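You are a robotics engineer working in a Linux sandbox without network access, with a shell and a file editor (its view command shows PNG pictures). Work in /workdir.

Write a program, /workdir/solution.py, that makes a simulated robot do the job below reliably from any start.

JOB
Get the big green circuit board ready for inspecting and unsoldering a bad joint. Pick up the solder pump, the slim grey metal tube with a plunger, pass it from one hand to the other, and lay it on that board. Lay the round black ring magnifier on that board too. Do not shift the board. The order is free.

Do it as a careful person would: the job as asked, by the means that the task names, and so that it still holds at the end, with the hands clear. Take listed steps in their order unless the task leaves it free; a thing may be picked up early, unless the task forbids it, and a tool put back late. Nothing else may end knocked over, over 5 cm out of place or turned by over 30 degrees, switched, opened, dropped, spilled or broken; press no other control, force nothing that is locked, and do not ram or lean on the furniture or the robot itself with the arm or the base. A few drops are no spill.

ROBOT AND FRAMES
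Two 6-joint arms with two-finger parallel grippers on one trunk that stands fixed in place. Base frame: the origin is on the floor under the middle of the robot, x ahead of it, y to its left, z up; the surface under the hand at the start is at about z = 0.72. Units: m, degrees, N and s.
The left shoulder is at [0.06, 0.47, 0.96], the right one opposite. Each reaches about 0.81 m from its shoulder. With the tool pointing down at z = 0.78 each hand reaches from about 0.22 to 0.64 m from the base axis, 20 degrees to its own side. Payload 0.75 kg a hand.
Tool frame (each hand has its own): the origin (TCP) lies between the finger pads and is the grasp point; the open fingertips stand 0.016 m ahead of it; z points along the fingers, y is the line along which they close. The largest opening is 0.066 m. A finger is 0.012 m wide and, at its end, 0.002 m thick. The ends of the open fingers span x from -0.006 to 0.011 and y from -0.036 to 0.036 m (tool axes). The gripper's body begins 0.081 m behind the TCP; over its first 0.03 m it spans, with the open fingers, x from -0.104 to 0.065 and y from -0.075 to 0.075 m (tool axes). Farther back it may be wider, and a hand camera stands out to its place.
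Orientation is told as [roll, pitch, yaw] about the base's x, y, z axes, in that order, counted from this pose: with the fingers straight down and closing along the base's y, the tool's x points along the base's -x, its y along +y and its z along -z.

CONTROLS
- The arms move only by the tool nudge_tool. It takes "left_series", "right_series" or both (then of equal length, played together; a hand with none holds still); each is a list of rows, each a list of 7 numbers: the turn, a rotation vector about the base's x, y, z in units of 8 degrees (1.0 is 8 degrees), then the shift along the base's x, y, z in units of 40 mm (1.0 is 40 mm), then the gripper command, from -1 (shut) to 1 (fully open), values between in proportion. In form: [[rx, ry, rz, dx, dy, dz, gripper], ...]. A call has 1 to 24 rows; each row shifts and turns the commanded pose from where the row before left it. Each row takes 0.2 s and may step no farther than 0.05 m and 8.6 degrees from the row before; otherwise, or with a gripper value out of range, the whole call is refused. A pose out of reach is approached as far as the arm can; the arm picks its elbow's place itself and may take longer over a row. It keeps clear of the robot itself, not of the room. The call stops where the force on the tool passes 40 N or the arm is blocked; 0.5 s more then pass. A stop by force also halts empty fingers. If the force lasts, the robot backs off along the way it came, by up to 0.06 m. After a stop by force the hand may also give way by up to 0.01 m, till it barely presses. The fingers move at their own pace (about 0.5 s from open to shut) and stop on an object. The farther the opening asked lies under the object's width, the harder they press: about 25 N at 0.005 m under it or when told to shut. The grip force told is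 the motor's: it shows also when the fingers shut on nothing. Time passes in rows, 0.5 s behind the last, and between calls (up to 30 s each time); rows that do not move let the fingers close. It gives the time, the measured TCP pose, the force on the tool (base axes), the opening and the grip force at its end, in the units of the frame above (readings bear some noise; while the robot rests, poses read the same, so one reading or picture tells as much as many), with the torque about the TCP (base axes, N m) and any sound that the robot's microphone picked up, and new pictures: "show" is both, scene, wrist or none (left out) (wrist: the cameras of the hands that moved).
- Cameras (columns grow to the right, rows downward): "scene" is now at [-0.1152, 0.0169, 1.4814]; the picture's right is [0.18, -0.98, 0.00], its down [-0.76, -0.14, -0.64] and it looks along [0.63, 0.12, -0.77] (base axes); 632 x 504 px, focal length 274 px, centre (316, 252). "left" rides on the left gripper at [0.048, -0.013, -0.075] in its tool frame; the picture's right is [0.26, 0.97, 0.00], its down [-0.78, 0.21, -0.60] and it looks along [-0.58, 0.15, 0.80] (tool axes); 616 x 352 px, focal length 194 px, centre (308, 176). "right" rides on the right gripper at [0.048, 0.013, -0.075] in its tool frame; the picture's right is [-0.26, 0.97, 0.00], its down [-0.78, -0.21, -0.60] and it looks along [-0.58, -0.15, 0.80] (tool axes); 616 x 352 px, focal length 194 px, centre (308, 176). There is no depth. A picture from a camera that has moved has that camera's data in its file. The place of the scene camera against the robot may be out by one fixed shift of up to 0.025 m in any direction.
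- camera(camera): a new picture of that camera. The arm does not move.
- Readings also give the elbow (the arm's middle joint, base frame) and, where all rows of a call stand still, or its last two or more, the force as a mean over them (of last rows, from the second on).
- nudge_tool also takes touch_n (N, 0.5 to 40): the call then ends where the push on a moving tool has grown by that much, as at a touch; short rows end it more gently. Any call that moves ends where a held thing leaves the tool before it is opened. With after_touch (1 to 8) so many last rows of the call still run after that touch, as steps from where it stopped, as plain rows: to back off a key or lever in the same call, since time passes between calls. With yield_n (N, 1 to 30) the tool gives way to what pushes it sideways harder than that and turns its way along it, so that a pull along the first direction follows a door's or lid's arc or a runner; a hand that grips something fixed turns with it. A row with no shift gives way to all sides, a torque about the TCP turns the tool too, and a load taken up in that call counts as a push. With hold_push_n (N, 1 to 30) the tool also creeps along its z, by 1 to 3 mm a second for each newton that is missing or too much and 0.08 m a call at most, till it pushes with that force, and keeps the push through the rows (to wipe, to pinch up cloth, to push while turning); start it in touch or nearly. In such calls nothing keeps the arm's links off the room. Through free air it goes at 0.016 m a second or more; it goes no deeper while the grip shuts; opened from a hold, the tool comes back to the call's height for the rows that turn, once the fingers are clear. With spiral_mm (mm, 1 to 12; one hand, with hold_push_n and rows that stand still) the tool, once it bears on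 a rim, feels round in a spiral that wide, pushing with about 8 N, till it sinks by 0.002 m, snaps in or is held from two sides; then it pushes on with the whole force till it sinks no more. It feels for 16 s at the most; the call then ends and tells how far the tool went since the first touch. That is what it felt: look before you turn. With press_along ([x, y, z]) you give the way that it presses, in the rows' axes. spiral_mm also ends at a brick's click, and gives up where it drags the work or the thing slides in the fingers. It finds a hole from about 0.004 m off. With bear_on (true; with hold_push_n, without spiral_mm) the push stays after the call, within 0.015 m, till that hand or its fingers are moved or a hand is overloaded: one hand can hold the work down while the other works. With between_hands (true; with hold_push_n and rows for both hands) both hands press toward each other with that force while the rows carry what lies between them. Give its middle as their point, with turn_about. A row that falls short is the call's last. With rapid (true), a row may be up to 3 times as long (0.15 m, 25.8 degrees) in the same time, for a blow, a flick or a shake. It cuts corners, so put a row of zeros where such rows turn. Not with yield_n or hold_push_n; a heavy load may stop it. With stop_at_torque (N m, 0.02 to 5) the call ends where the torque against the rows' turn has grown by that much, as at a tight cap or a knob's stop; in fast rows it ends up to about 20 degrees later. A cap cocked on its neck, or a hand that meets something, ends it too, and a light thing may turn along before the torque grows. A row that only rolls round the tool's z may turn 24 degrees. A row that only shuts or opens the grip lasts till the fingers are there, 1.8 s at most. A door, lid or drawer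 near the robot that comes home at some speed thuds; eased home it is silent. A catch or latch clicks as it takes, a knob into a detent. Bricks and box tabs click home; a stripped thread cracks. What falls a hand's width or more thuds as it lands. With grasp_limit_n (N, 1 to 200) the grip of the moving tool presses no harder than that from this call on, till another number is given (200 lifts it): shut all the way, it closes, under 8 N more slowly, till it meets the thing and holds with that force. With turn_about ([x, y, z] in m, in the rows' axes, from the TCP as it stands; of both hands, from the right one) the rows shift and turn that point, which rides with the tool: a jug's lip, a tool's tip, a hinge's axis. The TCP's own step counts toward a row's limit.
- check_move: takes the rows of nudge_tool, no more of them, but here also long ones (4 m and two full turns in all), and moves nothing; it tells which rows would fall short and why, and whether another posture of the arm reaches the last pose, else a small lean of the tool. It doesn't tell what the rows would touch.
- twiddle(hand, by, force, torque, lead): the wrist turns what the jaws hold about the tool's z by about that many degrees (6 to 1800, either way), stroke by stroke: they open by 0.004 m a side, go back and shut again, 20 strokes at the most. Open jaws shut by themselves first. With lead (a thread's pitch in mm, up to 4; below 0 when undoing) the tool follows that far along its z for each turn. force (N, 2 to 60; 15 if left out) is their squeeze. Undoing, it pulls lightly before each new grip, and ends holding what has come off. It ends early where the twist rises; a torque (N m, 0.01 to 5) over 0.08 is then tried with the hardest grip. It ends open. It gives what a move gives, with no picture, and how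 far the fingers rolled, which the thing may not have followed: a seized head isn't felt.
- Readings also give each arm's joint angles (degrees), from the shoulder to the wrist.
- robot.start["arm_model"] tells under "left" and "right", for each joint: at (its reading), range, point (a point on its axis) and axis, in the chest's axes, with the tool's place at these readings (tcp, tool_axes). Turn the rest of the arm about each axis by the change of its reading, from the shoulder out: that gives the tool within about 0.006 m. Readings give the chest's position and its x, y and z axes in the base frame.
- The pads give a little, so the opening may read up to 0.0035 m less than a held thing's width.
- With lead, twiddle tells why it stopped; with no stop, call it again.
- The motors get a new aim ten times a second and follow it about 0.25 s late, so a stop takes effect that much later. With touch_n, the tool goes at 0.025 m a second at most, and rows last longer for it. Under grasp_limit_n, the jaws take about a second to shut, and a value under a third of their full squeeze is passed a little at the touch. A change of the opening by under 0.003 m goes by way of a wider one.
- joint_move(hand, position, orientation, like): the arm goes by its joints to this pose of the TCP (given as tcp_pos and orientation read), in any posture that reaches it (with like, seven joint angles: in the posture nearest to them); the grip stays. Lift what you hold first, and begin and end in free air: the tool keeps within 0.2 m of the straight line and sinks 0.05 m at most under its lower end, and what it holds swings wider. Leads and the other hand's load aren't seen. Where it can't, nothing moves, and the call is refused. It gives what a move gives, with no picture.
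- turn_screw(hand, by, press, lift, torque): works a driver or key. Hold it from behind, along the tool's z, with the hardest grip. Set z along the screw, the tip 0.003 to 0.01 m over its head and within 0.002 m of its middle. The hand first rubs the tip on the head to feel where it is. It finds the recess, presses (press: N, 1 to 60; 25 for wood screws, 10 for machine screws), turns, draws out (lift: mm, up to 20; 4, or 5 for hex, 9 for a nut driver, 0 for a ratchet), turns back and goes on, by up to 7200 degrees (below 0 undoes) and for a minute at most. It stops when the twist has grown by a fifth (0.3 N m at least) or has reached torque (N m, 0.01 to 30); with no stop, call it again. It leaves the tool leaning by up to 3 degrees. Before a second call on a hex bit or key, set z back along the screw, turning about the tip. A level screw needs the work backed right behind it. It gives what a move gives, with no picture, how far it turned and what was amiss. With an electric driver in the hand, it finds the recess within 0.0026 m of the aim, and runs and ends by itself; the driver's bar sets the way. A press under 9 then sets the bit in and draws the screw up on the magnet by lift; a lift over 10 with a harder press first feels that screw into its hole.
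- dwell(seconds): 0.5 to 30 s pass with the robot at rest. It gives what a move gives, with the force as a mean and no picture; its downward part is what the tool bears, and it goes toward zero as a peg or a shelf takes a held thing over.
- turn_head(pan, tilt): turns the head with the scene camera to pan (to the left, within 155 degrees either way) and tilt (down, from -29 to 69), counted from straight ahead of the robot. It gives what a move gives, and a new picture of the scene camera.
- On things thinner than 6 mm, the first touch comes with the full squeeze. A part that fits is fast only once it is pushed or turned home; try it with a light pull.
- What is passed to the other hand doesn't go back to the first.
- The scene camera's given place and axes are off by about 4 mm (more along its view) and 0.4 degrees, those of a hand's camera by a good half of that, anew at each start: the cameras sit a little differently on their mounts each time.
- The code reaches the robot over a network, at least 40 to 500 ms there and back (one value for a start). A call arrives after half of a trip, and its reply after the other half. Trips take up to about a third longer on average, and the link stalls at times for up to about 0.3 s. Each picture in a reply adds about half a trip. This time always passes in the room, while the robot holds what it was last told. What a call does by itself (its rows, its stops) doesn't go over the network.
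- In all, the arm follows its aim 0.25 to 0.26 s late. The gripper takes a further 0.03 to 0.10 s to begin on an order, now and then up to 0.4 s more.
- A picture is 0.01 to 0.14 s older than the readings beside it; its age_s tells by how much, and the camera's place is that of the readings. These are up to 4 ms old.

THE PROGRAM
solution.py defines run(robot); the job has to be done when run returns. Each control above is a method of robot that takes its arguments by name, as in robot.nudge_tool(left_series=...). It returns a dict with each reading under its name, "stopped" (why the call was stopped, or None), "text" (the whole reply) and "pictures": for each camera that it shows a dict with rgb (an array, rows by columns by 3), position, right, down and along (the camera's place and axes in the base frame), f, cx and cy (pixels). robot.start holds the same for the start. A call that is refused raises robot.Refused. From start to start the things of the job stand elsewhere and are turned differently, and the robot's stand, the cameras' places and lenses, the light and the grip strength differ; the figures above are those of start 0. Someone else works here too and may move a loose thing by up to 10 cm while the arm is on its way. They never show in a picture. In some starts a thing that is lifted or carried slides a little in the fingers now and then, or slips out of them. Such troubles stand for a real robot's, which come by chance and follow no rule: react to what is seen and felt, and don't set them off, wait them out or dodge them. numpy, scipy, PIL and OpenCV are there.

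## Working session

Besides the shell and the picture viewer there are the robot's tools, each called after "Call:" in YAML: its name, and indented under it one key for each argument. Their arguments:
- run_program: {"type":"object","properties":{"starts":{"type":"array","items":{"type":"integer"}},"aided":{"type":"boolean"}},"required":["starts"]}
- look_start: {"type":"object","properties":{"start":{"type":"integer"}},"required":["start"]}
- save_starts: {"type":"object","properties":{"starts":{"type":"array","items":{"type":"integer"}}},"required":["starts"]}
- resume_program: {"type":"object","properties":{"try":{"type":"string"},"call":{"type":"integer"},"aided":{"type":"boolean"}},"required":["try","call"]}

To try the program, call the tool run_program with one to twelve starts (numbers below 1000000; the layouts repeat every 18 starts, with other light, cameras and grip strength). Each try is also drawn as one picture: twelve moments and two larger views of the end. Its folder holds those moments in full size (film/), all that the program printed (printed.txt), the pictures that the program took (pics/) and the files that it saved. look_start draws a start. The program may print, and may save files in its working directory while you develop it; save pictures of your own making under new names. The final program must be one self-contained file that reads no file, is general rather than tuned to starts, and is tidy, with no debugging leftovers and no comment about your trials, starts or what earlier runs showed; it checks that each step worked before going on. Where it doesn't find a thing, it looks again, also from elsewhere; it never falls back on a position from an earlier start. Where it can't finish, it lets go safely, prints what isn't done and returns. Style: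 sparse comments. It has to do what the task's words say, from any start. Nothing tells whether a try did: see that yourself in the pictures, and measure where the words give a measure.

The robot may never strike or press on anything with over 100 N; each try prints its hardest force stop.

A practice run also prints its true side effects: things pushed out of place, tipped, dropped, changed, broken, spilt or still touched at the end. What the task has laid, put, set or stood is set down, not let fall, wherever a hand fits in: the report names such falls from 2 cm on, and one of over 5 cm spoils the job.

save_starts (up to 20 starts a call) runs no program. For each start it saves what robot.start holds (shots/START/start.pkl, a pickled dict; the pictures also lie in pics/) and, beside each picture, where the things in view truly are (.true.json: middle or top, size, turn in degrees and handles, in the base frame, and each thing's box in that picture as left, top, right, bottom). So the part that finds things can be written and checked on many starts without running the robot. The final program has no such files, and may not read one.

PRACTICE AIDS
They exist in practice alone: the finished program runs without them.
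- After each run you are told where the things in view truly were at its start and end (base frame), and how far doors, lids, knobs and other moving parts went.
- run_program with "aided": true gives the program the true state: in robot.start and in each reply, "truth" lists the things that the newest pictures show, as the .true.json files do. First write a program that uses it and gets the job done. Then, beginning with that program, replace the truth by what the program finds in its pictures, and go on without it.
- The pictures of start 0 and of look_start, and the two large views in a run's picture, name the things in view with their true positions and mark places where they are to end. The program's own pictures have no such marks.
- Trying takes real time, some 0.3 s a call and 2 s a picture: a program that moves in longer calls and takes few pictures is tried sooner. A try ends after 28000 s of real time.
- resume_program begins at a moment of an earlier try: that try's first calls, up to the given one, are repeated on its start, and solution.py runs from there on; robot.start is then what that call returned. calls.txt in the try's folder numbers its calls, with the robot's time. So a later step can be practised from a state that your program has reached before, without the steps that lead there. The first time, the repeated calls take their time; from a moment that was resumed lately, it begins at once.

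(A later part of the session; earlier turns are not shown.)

Call:
run_program:
  starts: [72,73,74,75,76,77,78,81,82,5028,5135,5119]

```text
start 72: the program ran to its end; ended at 170 s after 55 calls; force stops 0; side effects: none; picture: runs/032_start72/film.png
truly, at the start (base frame, m): solder pump middle [0.512, -0.298, 0.73], turned 157.0 degrees; green circuit board middle [0.553, -0.017, 0.785], turned -106.0 degrees; ring magnifier middle [0.55, 0.215, 0.728], turned -40.0 degrees; blue film capacitor middle [0.54, 0.081, 0.752], turned -49.0 degrees; solder pump plunger middle [0.588, -0.33, 0.73], slid to -0.0 (shut 0.0, open 0.032); open parts tub middle [0.57, 0.05, 0.755], turned -90.0 degrees; black point-three microfarad capacitor middle [0.571, 0.081, 0.732], turned -87.0 degrees; brown four microfarad capacitor middle [0.62, 0.086, 0.755], turned -17.0 degrees; black wire offcut middle [0.673, -0.164, 0.726]; brown five microfarad capacitor middle [0.617, 0.077, 0.734], turned -9.0 degrees; hand coil of solder middle [0.729, -0.181, 0.728], turned -78.0 degrees
truly, at the end (base frame, m): solder pump middle [0.501, 0.033, 0.813], turned 133.0 degrees; green circuit board middle [0.553, -0.017, 0.785], turned -106.0 degrees; ring magnifier middle [0.425, 0.013, 0.81], turned -25.0 degrees; solder pump plunger middle [0.556, -0.027, 0.811], slid to -0.0 (shut 0.0, open 0.032); blue film capacitor middle [0.54, 0.081, 0.752], turned -49.0 degrees; black eight microfarad capacitor middle [0.529, 0.075, 0.733], turned -89.0 degrees
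truly, parts that move: solder pump plunger slides from 0 (shut) to 32 (open) mm: -0 at the start, -0 to -0 on the way, -0 at the end; solder pump button slides from 0 (shut) to 3 (open) mm: -0 at the start, -0 to -0 on the way, -0 at the end; wire strippers handle turns from 0 (shut) to 32 (open) degrees: -0 at the start, -0 to -0 on the way, -0 at the end; long-nose pliers handle turns from 0 (shut) to 32 (open) degrees: -0 at the start, -0 to -0 on the way, -0 at the end

start 73: the program ran to its end; ended at 218 s after 60 calls; force stops 0; side effects: none; picture: runs/032_start73/film.png
truly, at the start (base frame, m): solder pump middle [0.406, -0.175, 0.73], turned 145.0 degrees; green circuit board middle [0.453, -0.067, 0.785], turned -106.0 degrees; ring magnifier middle [0.431, 0.282, 0.728], turned -118.0 degrees; blue film capacitor middle [0.44, 0.031, 0.752], turned -49.0 degrees; black eight microfarad capacitor middle [0.429, 0.025, 0.733], turned -89.0 degrees; black point-three microfarad capacitor middle [0.471, 0.031, 0.732], turned -87.0 degrees; brown four microfarad capacitor middle [0.52, 0.036, 0.755], turned -17.0 degrees; open parts tub middle [0.47, 0.0, 0.755], turned -90.0 degrees; brown five microfarad capacitor middle [0.517, 0.027, 0.734], turned -9.0 degrees; black one-point-five microfarad capacitor middle [0.451, -0.038, 0.73], turned 1.0 degrees; solder pump plunger middle [0.473, -0.221, 0.73], slid to -0.0 (shut 0.0, open 0.032); long-nose pliers handle middle [0.64, 0.021, 0.732], turned to -0.0 degrees (shut 0.0, open 32.0); long-nose pliers middle [0.654, 0.033, 0.732], turned 92.0 degrees; black wire offcut middle [0.573, -0.214, 0.726]; red test lead middle [0.713, 0.132, 0.74]; black test lead middle [0.716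, 0.149, 0.737]
truly, at the end (base frame, m): solder pump middle [0.402, -0.015, 0.812], turned 124.0 degrees; green circuit board middle [0.453, -0.067, 0.785], turned -106.0 degrees; ring magnifier middle [0.321, -0.041, 0.81], turned 75.0 degrees; solder pump plunger middle [0.448, -0.083, 0.81], slid to -0.0 (shut 0.0, open 0.032); black wire offcut middle [0.573, -0.214, 0.726]; rusty flat file middle [0.665, -0.394, 0.726], turned 164.0 degrees; red screwdriver middle [0.763, -0.368, 0.736], turned -6.0 degrees; hand coil of solder middle [0.629, -0.231, 0.728], turned -78.0 degrees; forty-seven ohm resistor middle [0.6, 0.543, 0.725], turned -82.0 degrees; blue film capacitor middle [0.44, 0.031, 0.752], turned -49.0 degrees
truly, parts that move: solder pump plunger slides from 0 (shut) to 32 (open) mm: -0 at the start, -0 to -0 on the way, -0 at the end; long-nose pliers handle turns from 0 (shut) to 32 (open) degrees: -0 at the start, -0 to -0 on the way, -0 at the end; solder pump button slides from 0 (shut) to 3 (open) mm: -0 at the start, -0 to -0 on the way, -0 at the end
Setback: the solder pump is no longer where it was

start 74: the program ran to its end; ended at 174 s after 58 calls; force stops 0; side effects: none; picture: runs/032_start74/film.png
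truly, at the start (base frame, m): solder pump middle [0.551, -0.239, 0.73], turned -76.0 degrees; green circuit board middle [0.503, -0.017, 0.785], turned -106.0 degrees; ring magnifier middle [0.409, 0.306, 0.728], turned -143.0 degrees; blue film capacitor middle [0.49, 0.081, 0.752], turned -49.0 degrees; black eight microfarad capacitor middle [0.479, 0.075, 0.733], turned -89.0 degrees; open parts tub middle [0.52, 0.05, 0.755], turned -90.0 degrees; black point-three microfarad capacitor middle [0.521, 0.081, 0.732], turned -87.0 degrees; brown four microfarad capacitor middle [0.57, 0.086, 0.755], turned -17.0 degrees; solder pump plunger middle [0.531, -0.159, 0.73], slid to -0.0 (shut 0.0, open 0.032); brown five microfarad capacitor middle [0.567, 0.077, 0.734], turned -9.0 degrees; black wire offcut middle [0.623, -0.164, 0.726]; hand coil of solder middle [0.679, -0.181, 0.728], turned -78.0 degrees
truly, at the end (base frame, m): solder pump middle [0.457, 0.036, 0.813], turned 133.0 degrees; green circuit board middle [0.503, -0.017, 0.785], turned -106.0 degrees; ring magnifier middle [0.372, 0.009, 0.81], turned 76.0 degrees; blue film capacitor middle [0.49, 0.081, 0.752], turned -49.0 degrees; solder pump plunger middle [0.513, -0.023, 0.81], slid to -0.0 (shut 0.0, open 0.032); black wire offcut middle [0.623, -0.164, 0.726]; black point-three microfarad capacitor middle [0.521, 0.081, 0.732], turned -87.0 degrees; brown four microfarad capacitor middle [0.57, 0.086, 0.755], turned -17.0 degrees
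truly, parts that move: solder pump plunger slides from 0 (shut) to 32 (open) mm: -0 at the start, -0 to -0 on the way, -0 at the end; solder pump button slides from 0 (shut) to 3 (open) mm: -0 at the start, -0 to -0 on the way, -0 at the end; crocodile clip jaw turns from 0 (shut) to 24 (open) degrees: -0 at the start, -0 to -0 on the way, -0 at the end; long-nose pliers handle turns from 0 (shut) to 32 (open) degrees: -0 at the start, -0 to -0 on the way, -0 at the end

start 75: the program ran to its end; ended at 172 s after 55 calls; force stops 0; side effects: none; picture: runs/032_start75/film.png
truly, at the start (base frame, m): solder pump middle [0.458, -0.36, 0.73], turned 112.0 degrees; green circuit board middle [0.503, -0.067, 0.785], turned -106.0 degrees; ring magnifier middle [0.385, 0.158, 0.728], turned -149.0 degrees; solder pump button middle [0.472, -0.396, 0.742], slid to -0.0 (shut 0.0, open 0.003); blue film capacitor middle [0.49, 0.031, 0.752], turned -49.0 degrees; open parts tub middle [0.52, 0.0, 0.755], turned -90.0 degrees; black eight microfarad capacitor middle [0.479, 0.025, 0.733], turned -89.0 degrees; solder pump plunger middle [0.488, -0.436, 0.73], slid to -0.0 (shut 0.0, open 0.032); black wire offcut middle [0.623, -0.214, 0.726]; black point-three microfarad capacitor middle [0.521, 0.031, 0.732], turned -87.0 degrees; brown four microfarad capacitor middle [0.57, 0.036, 0.755], turned -17.0 degrees; brown five microfarad capacitor middle [0.567, 0.027, 0.734], turned -9.0 degrees; hand coil of solder middle [0.679, -0.231, 0.728], turned -78.0 degrees
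truly, at the end (base frame, m): solder pump middle [0.449, -0.015, 0.814], turned 139.0 degrees; green circuit board middle [0.503, -0.067, 0.785], turned -106.0 degrees; ring magnifier middle [0.363, -0.06, 0.809], turned -118.0 degrees; solder pump plunger middle [0.51, -0.069, 0.811], slid to -0.0 (shut 0.0, open 0.032); black wire offcut middle [0.623, -0.214, 0.726]; forty-seven ohm resistor middle [0.65, 0.543, 0.725], turned -82.0 degrees; hand coil of solder middle [0.679, -0.231, 0.728], turned -78.0 degrees
truly, parts that move: solder pump button slides from 0 (shut) to 3 (open) mm: -0 at the start, -0 to -0 on the way, -0 at the end; solder pump plunger slides from 0 (shut) to 32 (open) mm: -0 at the start, -0 to -0 on the way, -0 at the end; wire strippers handle turns from 0 (shut) to 32 (open) degrees: -0 at the start, -0 to -0 on the way, -0 at the end; long-nose pliers handle turns from 0 (shut) to 32 (open) degrees: -0 at the start, -0 to -0 on the way, -0 at the end

start 76: the program ran to its end; ended at 205 s after 61 calls; force stops 0; side effects: none; picture: runs/032_start76/film.png
truly, at the start (base frame, m): solder pump middle [0.51, -0.215, 0.73], turned -112.0 degrees; green circuit board middle [0.503, -0.067, 0.785], turned -106.0 degrees; ring magnifier middle [0.548, 0.157, 0.728], turned -5.0 degrees; blue film capacitor middle [0.49, 0.031, 0.752], turned -49.0 degrees; black eight microfarad capacitor middle [0.479, 0.025, 0.733], turned -89.0 degrees; open parts tub middle [0.52, 0.0, 0.755], turned -90.0 degrees; black point-three microfarad capacitor middle [0.521, 0.031, 0.732], turned -87.0 degrees; brown four microfarad capacitor middle [0.57, 0.036, 0.755], turned -17.0 degrees; brown five microfarad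 capacitor middle [0.567, 0.027, 0.734], turned -9.0 degrees; black wire offcut middle [0.623, -0.214, 0.726]
truly, at the end (base frame, m): solder pump middle [0.456, -0.017, 0.814], turned 129.0 degrees; green circuit board middle [0.503, -0.067, 0.785], turned -106.0 degrees; ring magnifier middle [0.374, -0.04, 0.81], turned 44.0 degrees; solder pump plunger middle [0.507, -0.08, 0.81], slid to -0.0 (shut 0.0, open 0.032); black wire offcut middle [0.623, -0.214, 0.726]
truly, parts that move: solder pump plunger slides from 0 (shut) to 32 (open) mm: -0 at the start, -0 to -0 on the way, -0 at the end; solder pump button slides from 0 (shut) to 3 (open) mm: -0 at the start, -0 to -0 on the way, -0 at the end; long-nose pliers handle turns from 0 (shut) to 32 (open) degrees: -0 at the start, -0 to -0 on the way, -0 at the end

start 77: the program ran to its end; ended at 174 s after 57 calls; force stops 0; side effects: none; picture: runs/032_start77/film.png
truly, at the start (base frame, m): solder pump middle [0.423, -0.365, 0.73], turned 32.0 degrees; green circuit board middle [0.503, -0.067, 0.785], turned -106.0 degrees; ring magnifier middle [0.399, 0.165, 0.728], turned 69.0 degrees; blue film capacitor middle [0.49, 0.031, 0.752], turned -49.0 degrees; solder pump button middle [0.39, -0.386, 0.742], slid to -0.0 (shut 0.0, open 0.003); black eight microfarad capacitor middle [0.479, 0.025, 0.733], turned -89.0 degrees; open parts tub middle [0.52, 0.0, 0.755], turned -90.0 degrees; black point-three microfarad capacitor middle [0.521, 0.031, 0.732], turned -87.0 degrees; solder pump plunger middle [0.354, -0.409, 0.73], slid to -0.0 (shut 0.0, open 0.032); black wire offcut middle [0.623, -0.214, 0.726]; brown four microfarad capacitor middle [0.57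, 0.036, 0.755], turned -17.0 degrees; brown five microfarad capacitor middle [0.567, 0.027, 0.734], turned -9.0 degrees; hand coil of solder middle [0.679, -0.231, 0.728], turned -78.0 degrees; red screwdriver middle [0.813, -0.368, 0.736], turned -6.0 degrees; rusty flat file middle [0.715, -0.394, 0.726], turned 164.0 degrees; long-nose pliers handle middle [0.69, 0.021, 0.732], turned to -0.0 degrees (shut 0.0, open 32.0)
truly, at the end (base frame, m): solder pump middle [0.45, -0.015, 0.813], turned 128.0 degrees; green circuit board middle [0.503, -0.067, 0.785], turned -106.0 degrees; ring magnifier middle [0.369, -0.041, 0.81], turned 46.0 degrees; solder pump plunger middle [0.5, -0.08, 0.811], slid to -0.0 (shut 0.0, open 0.032); black wire offcut middle [0.623, -0.214, 0.726]; hand coil of solder middle [0.679, -0.231, 0.728], turned -78.0 degrees; rusty flat file middle [0.715, -0.394, 0.726], turned 164.0 degrees; red screwdriver middle [0.813, -0.368, 0.736], turned -6.0 degrees
truly, parts that move: solder pump button slides from 0 (shut) to 3 (open) mm: -0 at the start, -0 to -0 on the way, -0 at the end; solder pump plunger slides from 0 (shut) to 32 (open) mm: -0 at the start, -0 to -0 on the way, -0 at the end; long-nose pliers handle turns from 0 (shut) to 32 (open) degrees: -0 at the start, -0 to -0 on the way, -0 at the end; wire strippers handle turns from 0 (shut) to 32 (open) degrees: -0 at the start, -0 to -0 on the way, -0 at the end

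start 78: the program ran to its end; ended at 178 s after 62 calls; force stops 0; side effects: none; picture: runs/032_start78/film.png
truly, at the start (base frame, m): solder pump middle [0.41, -0.261, 0.73], turned 168.0 degrees; green circuit board middle [0.453, -0.117, 0.785], turned -106.0 degrees; ring magnifier middle [0.474, 0.143, 0.728], turned -173.0 degrees; solder pump button middle [0.448, -0.269, 0.742], slid to -0.0 (shut 0.0, open 0.003); solder pump plunger middle [0.49, -0.278, 0.73], slid to -0.0 (shut 0.0, open 0.032); open parts tub middle [0.47, -0.05, 0.755], turned -90.0 degrees; blue film capacitor middle [0.44, -0.019, 0.752], turned -49.0 degrees; black eight microfarad capacitor middle [0.429, -0.025, 0.733], turned -89.0 degrees; black wire offcut middle [0.573, -0.264, 0.726]; brown four microfarad capacitor middle [0.52, -0.014, 0.755], turned -17.0 degrees; brown five microfarad capacitor middle [0.517, -0.023, 0.734], turned -9.0 degrees; hand coil of solder middle [0.629, -0.281, 0.728], turned -78.0 degrees; long-nose pliers handle middle [0.64, -0.029, 0.732], turned to -0.0 degrees (shut 0.0, open 32.0); long-nose pliers middle [0.654, -0.017, 0.732], turned 92.0 degrees; red screwdriver middle [0.763, -0.418, 0.736], turned -6.0 degrees; rusty flat file middle [0.665, -0.444, 0.726], turned 164.0 degrees
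truly, at the end (base frame, m): solder pump middle [0.408, -0.061, 0.812], turned 128.0 degrees; green circuit board middle [0.453, -0.117, 0.785], turned -106.0 degrees; ring magnifier middle [0.325, -0.091, 0.809], turned -135.0 degrees; solder pump plunger middle [0.458, -0.126, 0.81], slid to -0.0 (shut 0.0, open 0.032); black wire offcut middle [0.573, -0.264, 0.726]; hand coil of solder middle [0.629, -0.281, 0.728], turned -78.0 degrees; forty-seven ohm resistor middle [0.6, 0.493, 0.725], turned -82.0 degrees; open parts tub middle [0.47, -0.05, 0.755], turned -90.0 degrees; red screwdriver middle [0.763, -0.418, 0.736], turned -6.0 degrees; rusty flat file middle [0.665, -0.444, 0.726], turned 164.0 degrees; blue film capacitor middle [0.44, -0.019, 0.752], turned -49.0 degrees; black eight microfarad capacitor middle [0.429, -0.025, 0.733], turned -89.0 degrees
truly, parts that move: solder pump button slides from 0 (shut) to 3 (open) mm: -0 at the start, -0 to -0 on the way, -0 at the end; solder pump plunger slides from 0 (shut) to 32 (open) mm: -0 at the start, -0 to -0 on the way, -0 at the end; long-nose pliers handle turns from 0 (shut) to 32 (open) degrees: -0 at the start, -0 to -0 on the way, -0 at the end
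Setback: the solder pump is no longer where it was

start 81: the program ran to its end; ended at 166 s after 56 calls; force stops 0; side effects: none; picture: runs/032_start81/film.png
truly, at the start (base frame, m): solder pump middle [0.363, -0.208, 0.73], turned 16.0 degrees; green circuit board middle [0.453, -0.067, 0.785], turned -106.0 degrees; ring magnifier middle [0.394, 0.148, 0.728], turned 119.0 degrees; blue film capacitor middle [0.44, 0.031, 0.752], turned -49.0 degrees; black eight microfarad capacitor middle [0.429, 0.025, 0.733], turned -89.0 degrees; black wire offcut middle [0.573, -0.214, 0.726]; open parts tub middle [0.47, 0.0, 0.755], turned -90.0 degrees; black point-three microfarad capacitor middle [0.471, 0.031, 0.732], turned -87.0 degrees; brown four microfarad capacitor middle [0.52, 0.036, 0.755], turned -17.0 degrees; hand coil of solder middle [0.629, -0.231, 0.728], turned -78.0 degrees; brown five microfarad capacitor middle [0.517, 0.027, 0.734], turned -9.0 degrees; red screwdriver middle [0.763, -0.368, 0.736], turned -6.0 degrees; rusty flat file middle [0.665, -0.394, 0.726], turned 164.0 degrees; terminal strip middle [0.727, -0.381, 0.73], turned -85.0 degrees; long-nose pliers handle middle [0.64, 0.021, 0.732], turned to -0.0 degrees (shut 0.0, open 32.0); wire strippers middle [0.746, -0.459, 0.732], turned -62.0 degrees
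truly, at the end (base frame, m): solder pump middle [0.407, -0.012, 0.812], turned 125.0 degrees; green circuit board middle [0.453, -0.067, 0.785], turned -106.0 degrees; ring magnifier middle [0.323, -0.043, 0.809], turned 140.0 degrees; solder pump plunger middle [0.454, -0.078, 0.81], slid to -0.0 (shut 0.0, open 0.032); black wire offcut middle [0.573, -0.214, 0.726]; forty-seven ohm resistor middle [0.6, 0.543, 0.725], turned -82.0 degrees; hand coil of solder middle [0.629, -0.231, 0.728], turned -78.0 degrees; rusty flat file middle [0.665, -0.394, 0.726], turned 164.0 degrees; red screwdriver middle [0.763, -0.368, 0.736], turned -6.0 degrees; blue film capacitor middle [0.44, 0.031, 0.752], turned -49.0 degrees
truly, parts that move: long-nose pliers handle turns from 0 (shut) to 32 (open) degrees: -0 at the start, -0 to -0 on the way, -0 at the end; solder pump plunger slides from 0 (shut) to 32 (open) mm: -0 at the start, -0 to -0 on the way, -0 at the end; solder pump button slides from 0 (shut) to 3 (open) mm: -0 at the start, -0 to -0 on the way, -0 at the end

start 82: the program ran to its end; ended at 167 s after 58 calls; force stops 0; side effects: none; picture: runs/032_start82/film.png
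truly, at the start (base frame, m): solder pump middle [0.54, -0.214, 0.73], turned 173.0 degrees; green circuit board middle [0.503, -0.067, 0.785], turned -106.0 degrees; ring magnifier middle [0.355, 0.245, 0.728], turned -141.0 degrees; blue film capacitor middle [0.49, 0.031, 0.752], turned -49.0 degrees; open parts tub middle [0.52, 0.0, 0.755], turned -90.0 degrees; black eight microfarad capacitor middle [0.479, 0.025, 0.733], turned -89.0 degrees; black point-three microfarad capacitor middle [0.521, 0.031, 0.732], turned -87.0 degrees; solder pump plunger middle [0.621, -0.223, 0.731], slid to -0.0 (shut 0.0, open 0.032); brown four microfarad capacitor middle [0.57, 0.036, 0.755], turned -17.0 degrees; black wire offcut middle [0.623, -0.214, 0.726]; brown five microfarad capacitor middle [0.567, 0.027, 0.734], turned -9.0 degrees; hand coil of solder middle [0.679, -0.231, 0.728], turned -78.0 degrees; long-nose pliers handle middle [0.69, 0.021, 0.732], turned to -0.0 degrees (shut 0.0, open 32.0)
truly, at the end (base frame, m): solder pump middle [0.45, -0.017, 0.813], turned 139.0 degrees; green circuit board middle [0.503, -0.067, 0.785], turned -106.0 degrees; ring magnifier middle [0.357, -0.061, 0.809], turned 63.0 degrees; solder pump plunger middle [0.512, -0.071, 0.81], slid to -0.0 (shut 0.0, open 0.032); black wire offcut middle [0.623, -0.214, 0.726]
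truly, parts that move: solder pump plunger slides from 0 (shut) to 32 (open) mm: -0 at the start, -0 to -0 on the way, -0 at the end; long-nose pliers handle turns from 0 (shut) to 32 (open) degrees: -0 at the start, -0 to -0 on the way, -0 at the end; solder pump button slides from 0 (shut) to 3 (open) mm: -0 at the start, -0 to -0 on the way, -0 at the end

start 5028: the program ran to its end; ended at 172 s after 58 calls; force stops 0; side effects: none; picture: runs/032_start5028/film.png
truly, at the start (base frame, m): solder pump middle [0.41, -0.261, 0.73], turned 168.0 degrees; green circuit board middle [0.453, -0.117, 0.785], turned -106.0 degrees; ring magnifier middle [0.474, 0.143, 0.728], turned -173.0 degrees; solder pump button middle [0.448, -0.269, 0.742], slid to -0.0 (shut 0.0, open 0.003); solder pump plunger middle [0.49, -0.278, 0.73], slid to -0.0 (shut 0.0, open 0.032); black wire offcut middle [0.573, -0.264, 0.726]; hand coil of solder middle [0.629, -0.281, 0.728], turned -78.0 degrees; blue film capacitor middle [0.44, -0.019, 0.752], turned -49.0 degrees; black eight microfarad capacitor middle [0.429, -0.025, 0.733], turned -89.0 degrees; red screwdriver middle [0.763, -0.418, 0.736], turned -6.0 degrees; open parts tub middle [0.47, -0.05, 0.755], turned -90.0 degrees; rusty flat file middle [0.665, -0.444, 0.726], turned 164.0 degrees; black point-three microfarad capacitor middle [0.471, -0.019, 0.732], turned -87.0 degrees; brown four microfarad capacitor middle [0.52, -0.014, 0.755], turned -17.0 degrees; brown five microfarad capacitor middle [0.517, -0.023, 0.734], turned -9.0 degrees; terminal strip middle [0.727, -0.431, 0.73], turned -85.0 degrees
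truly, at the end (base frame, m): solder pump middle [0.408, -0.062, 0.812], turned 112.0 degrees; green circuit board middle [0.453, -0.117, 0.785], turned -106.0 degrees; ring magnifier middle [0.326, -0.09, 0.809], turned -136.0 degrees; solder pump plunger middle [0.439, -0.137, 0.809], slid to -0.0 (shut 0.0, open 0.032); black wire offcut middle [0.573, -0.264, 0.726]; hand coil of solder middle [0.629, -0.281, 0.728], turned -78.0 degrees; forty-seven ohm resistor middle [0.6, 0.493, 0.725], turned -82.0 degrees; red screwdriver middle [0.763, -0.418, 0.736], turned -6.0 degrees; rusty flat file middle [0.665, -0.444, 0.726], turned 164.0 degrees; open parts tub middle [0.47, -0.05, 0.755], turned -90.0 degrees
truly, parts that move: solder pump button slides from 0 (shut) to 3 (open) mm: -0 at the start, -0 to -0 on the way, -0 at the end; solder pump plunger slides from 0 (shut) to 32 (open) mm: -0 at the start, -0 to -0 on the way, -0 at the end; long-nose pliers handle turns from 0 (shut) to 32 (open) degrees: -0 at the start, -0 to -0 on the way, -0 at the end

start 5135: the program ran to its end; ended at 156 s after 55 calls; force stops 0; side effects: none; picture: runs/032_start5135/film.png
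truly, at the start (base frame, m): solder pump middle [0.423, -0.365, 0.73], turned 32.0 degrees; green circuit board middle [0.503, -0.067, 0.785], turned -106.0 degrees; ring magnifier middle [0.399, 0.165, 0.728], turned 69.0 degrees; solder pump button middle [0.39, -0.386, 0.742], slid to -0.0 (shut 0.0, open 0.003); blue film capacitor middle [0.49, 0.031, 0.752], turned -49.0 degrees; solder pump plunger middle [0.354, -0.409, 0.73], slid to -0.0 (shut 0.0, open 0.032); open parts tub middle [0.52, 0.0, 0.755], turned -90.0 degrees; black point-three microfarad capacitor middle [0.521, 0.031, 0.732], turned -87.0 degrees; brown four microfarad capacitor middle [0.57, 0.036, 0.755], turned -17.0 degrees; brown five microfarad capacitor middle [0.567, 0.027, 0.734], turned -9.0 degrees; black wire offcut middle [0.623, -0.214, 0.726]; rusty flat file middle [0.715, -0.394, 0.726], turned 164.0 degrees; red screwdriver middle [0.813, -0.368, 0.736], turned -6.0 degrees; terminal strip middle [0.777, -0.381, 0.73], turned -85.0 degrees; long-nose pliers handle middle [0.69, 0.021, 0.732], turned to -0.0 degrees (shut 0.0, open 32.0); wire strippers middle [0.796, -0.459, 0.732], turned -62.0 degrees
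truly, at the end (base frame, m): solder pump middle [0.457, -0.015, 0.813], turned 131.0 degrees; green circuit board middle [0.503, -0.067, 0.785], turned -106.0 degrees; ring magnifier middle [0.374, -0.042, 0.81], turned 42.0 degrees; solder pump plunger middle [0.51, -0.077, 0.81], slid to -0.0 (shut 0.0, open 0.032); black wire offcut middle [0.623, -0.214, 0.726]; blue film capacitor middle [0.49, 0.031, 0.752], turned -49.0 degrees
truly, parts that move: solder pump button slides from 0 (shut) to 3 (open) mm: -0 at the start, -0 to -0 on the way, -0 at the end; solder pump plunger slides from 0 (shut) to 32 (open) mm: -0 at the start, -0 to -0 on the way, -0 at the end; long-nose pliers handle turns from 0 (shut) to 32 (open) degrees: -0 at the start, -0 to -0 on the way, -0 at the end; wire strippers handle turns from 0 (shut) to 32 (open) degrees: -0 at the start, -0 to -0 on the way, -0 at the end

start 5119: the program ran to its end; ended at 180 s after 58 calls; force stops 0; side effects: none; picture: runs/032_start5119/film.png
truly, at the start (base frame, m): solder pump middle [0.49, -0.446, 0.73], turned -13.0 degrees; green circuit board middle [0.453, -0.117, 0.785], turned -106.0 degrees; ring magnifier middle [0.342, 0.231, 0.728], turned -118.0 degrees; blue film capacitor middle [0.44, -0.019, 0.752], turned -49.0 degrees; black eight microfarad capacitor middle [0.429, -0.025, 0.733], turned -89.0 degrees; open parts tub middle [0.47, -0.05, 0.755], turned -90.0 degrees; black point-three microfarad capacitor middle [0.471, -0.019, 0.732], turned -87.0 degrees; brown four microfarad capacitor middle [0.52, -0.014, 0.755], turned -17.0 degrees; solder pump plunger middle [0.41, -0.429, 0.73], slid to -0.0 (shut 0.0, open 0.032); black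 wire offcut middle [0.573, -0.264, 0.726]; brown five microfarad capacitor middle [0.517, -0.023, 0.734], turned -9.0 degrees; hand coil of solder middle [0.629, -0.281, 0.728], turned -78.0 degrees; long-nose pliers handle middle [0.64, -0.029, 0.732], turned to -0.0 degrees (shut 0.0, open 32.0); red screwdriver middle [0.763, -0.418, 0.736], turned -6.0 degrees; long-nose pliers middle [0.654, -0.017, 0.732], turned 92.0 degrees; rusty flat file middle [0.665, -0.444, 0.726], turned 164.0 degrees
truly, at the end (base frame, m): solder pump middle [0.407, -0.064, 0.813], turned 124.0 degrees; green circuit board middle [0.453, -0.117, 0.785], turned -106.0 degrees; ring magnifier middle [0.323, -0.096, 0.81], turned 140.0 degrees; solder pump plunger middle [0.452, -0.132, 0.81], slid to -0.0 (shut 0.0, open 0.032); black wire offcut middle [0.573, -0.264, 0.726]; hand coil of solder middle [0.629, -0.281, 0.728], turned -78.0 degrees; forty-seven ohm resistor middle [0.6, 0.493, 0.725], turned -82.0 degrees; rusty flat file middle [0.665, -0.444, 0.726], turned 164.0 degrees; red screwdriver middle [0.763, -0.418, 0.736], turned -6.0 degrees
truly, parts that move: solder pump plunger slides from 0 (shut) to 32 (open) mm: -0 at the start, -0 to -0 on the way, -0 at the end; long-nose pliers handle turns from 0 (shut) to 32 (open) degrees: -0 at the start, -0 to -0 on the way, -0 at the end; solder pump button slides from 0 (shut) to 3 (open) mm: -0 at the start, -0 to -0 on the way, -0 at the end; wire strippers handle turns from 0 (shut) to 32 (open) degrees: -0 at the start, -0 to -0 on the way, -0 at the end
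```

```bash
cd /workdir; ls; ls dev; ls runs | tail -20; ls runs/032_start82 runs/032_start82/film
```

```text
dev
pics
runs
shots
solution.py
start0
bba.py
boardsfm.py
bpics.py
bs.py
bt.py
bt2.py
build.sh
c68.py
cast.pkl
cast.py
cast2.py
cast3.py
cov.py
dbg.py
ds.py
ed.py
explib.py
fl.py
fl2.py
fl3.py
fp.py
fr.py
gp.py
kin.py
lag2.py
lag3.py
lagdata.py
lagfit.py
lib.py
lug.py
lug2.py
lug3.py
m.png
m0.png
m1.png
m2.png
mg.py
mont.py
mt.py
o.png
o60.py
ob.py
ob2.py
ob3.py
old
ortho.py
p_job.py
p_motion.py
p_plan.py
p_things.py
p_view.py
pdata.py
pt.py
rec.py
rh.pkl
rh.py
rh2.py
rh3.py
rh4.py
rs.pkl
rs.py
sc.pkl
sc.py
show.py
sp.py
st.py
summ.py
t.py
tt.py
u.py
un.py
un2.py
v1
v22
v25
v26
w.png
wb.pkl
wb.py
wk.py
x_collect.py
x_depth.py
zoom.py
031_start5011
031_start5012
031_start5027
031_start5029
031_start5058
031_start5071
031_start5120
031_start68
032_start5028
032_start5119
032_start5135
032_start72
032_start73
032_start74
032_start75
032_start76
032_start77
032_start78
032_start81
032_start82
runs/032_start82:
calls.txt
dbg.txt
film
film.png
fits.pkl
log.pkl
pics
printed.txt
solution.py

runs/032_start82/film:
00_0s.png
01_16s.png
02_31s.png
03_42s.png
04_58s.png
05_73s.png
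06_91s.png
07_107s.png
08_119s.png
09_133s.png
10_153s.png
11_167s.png
```

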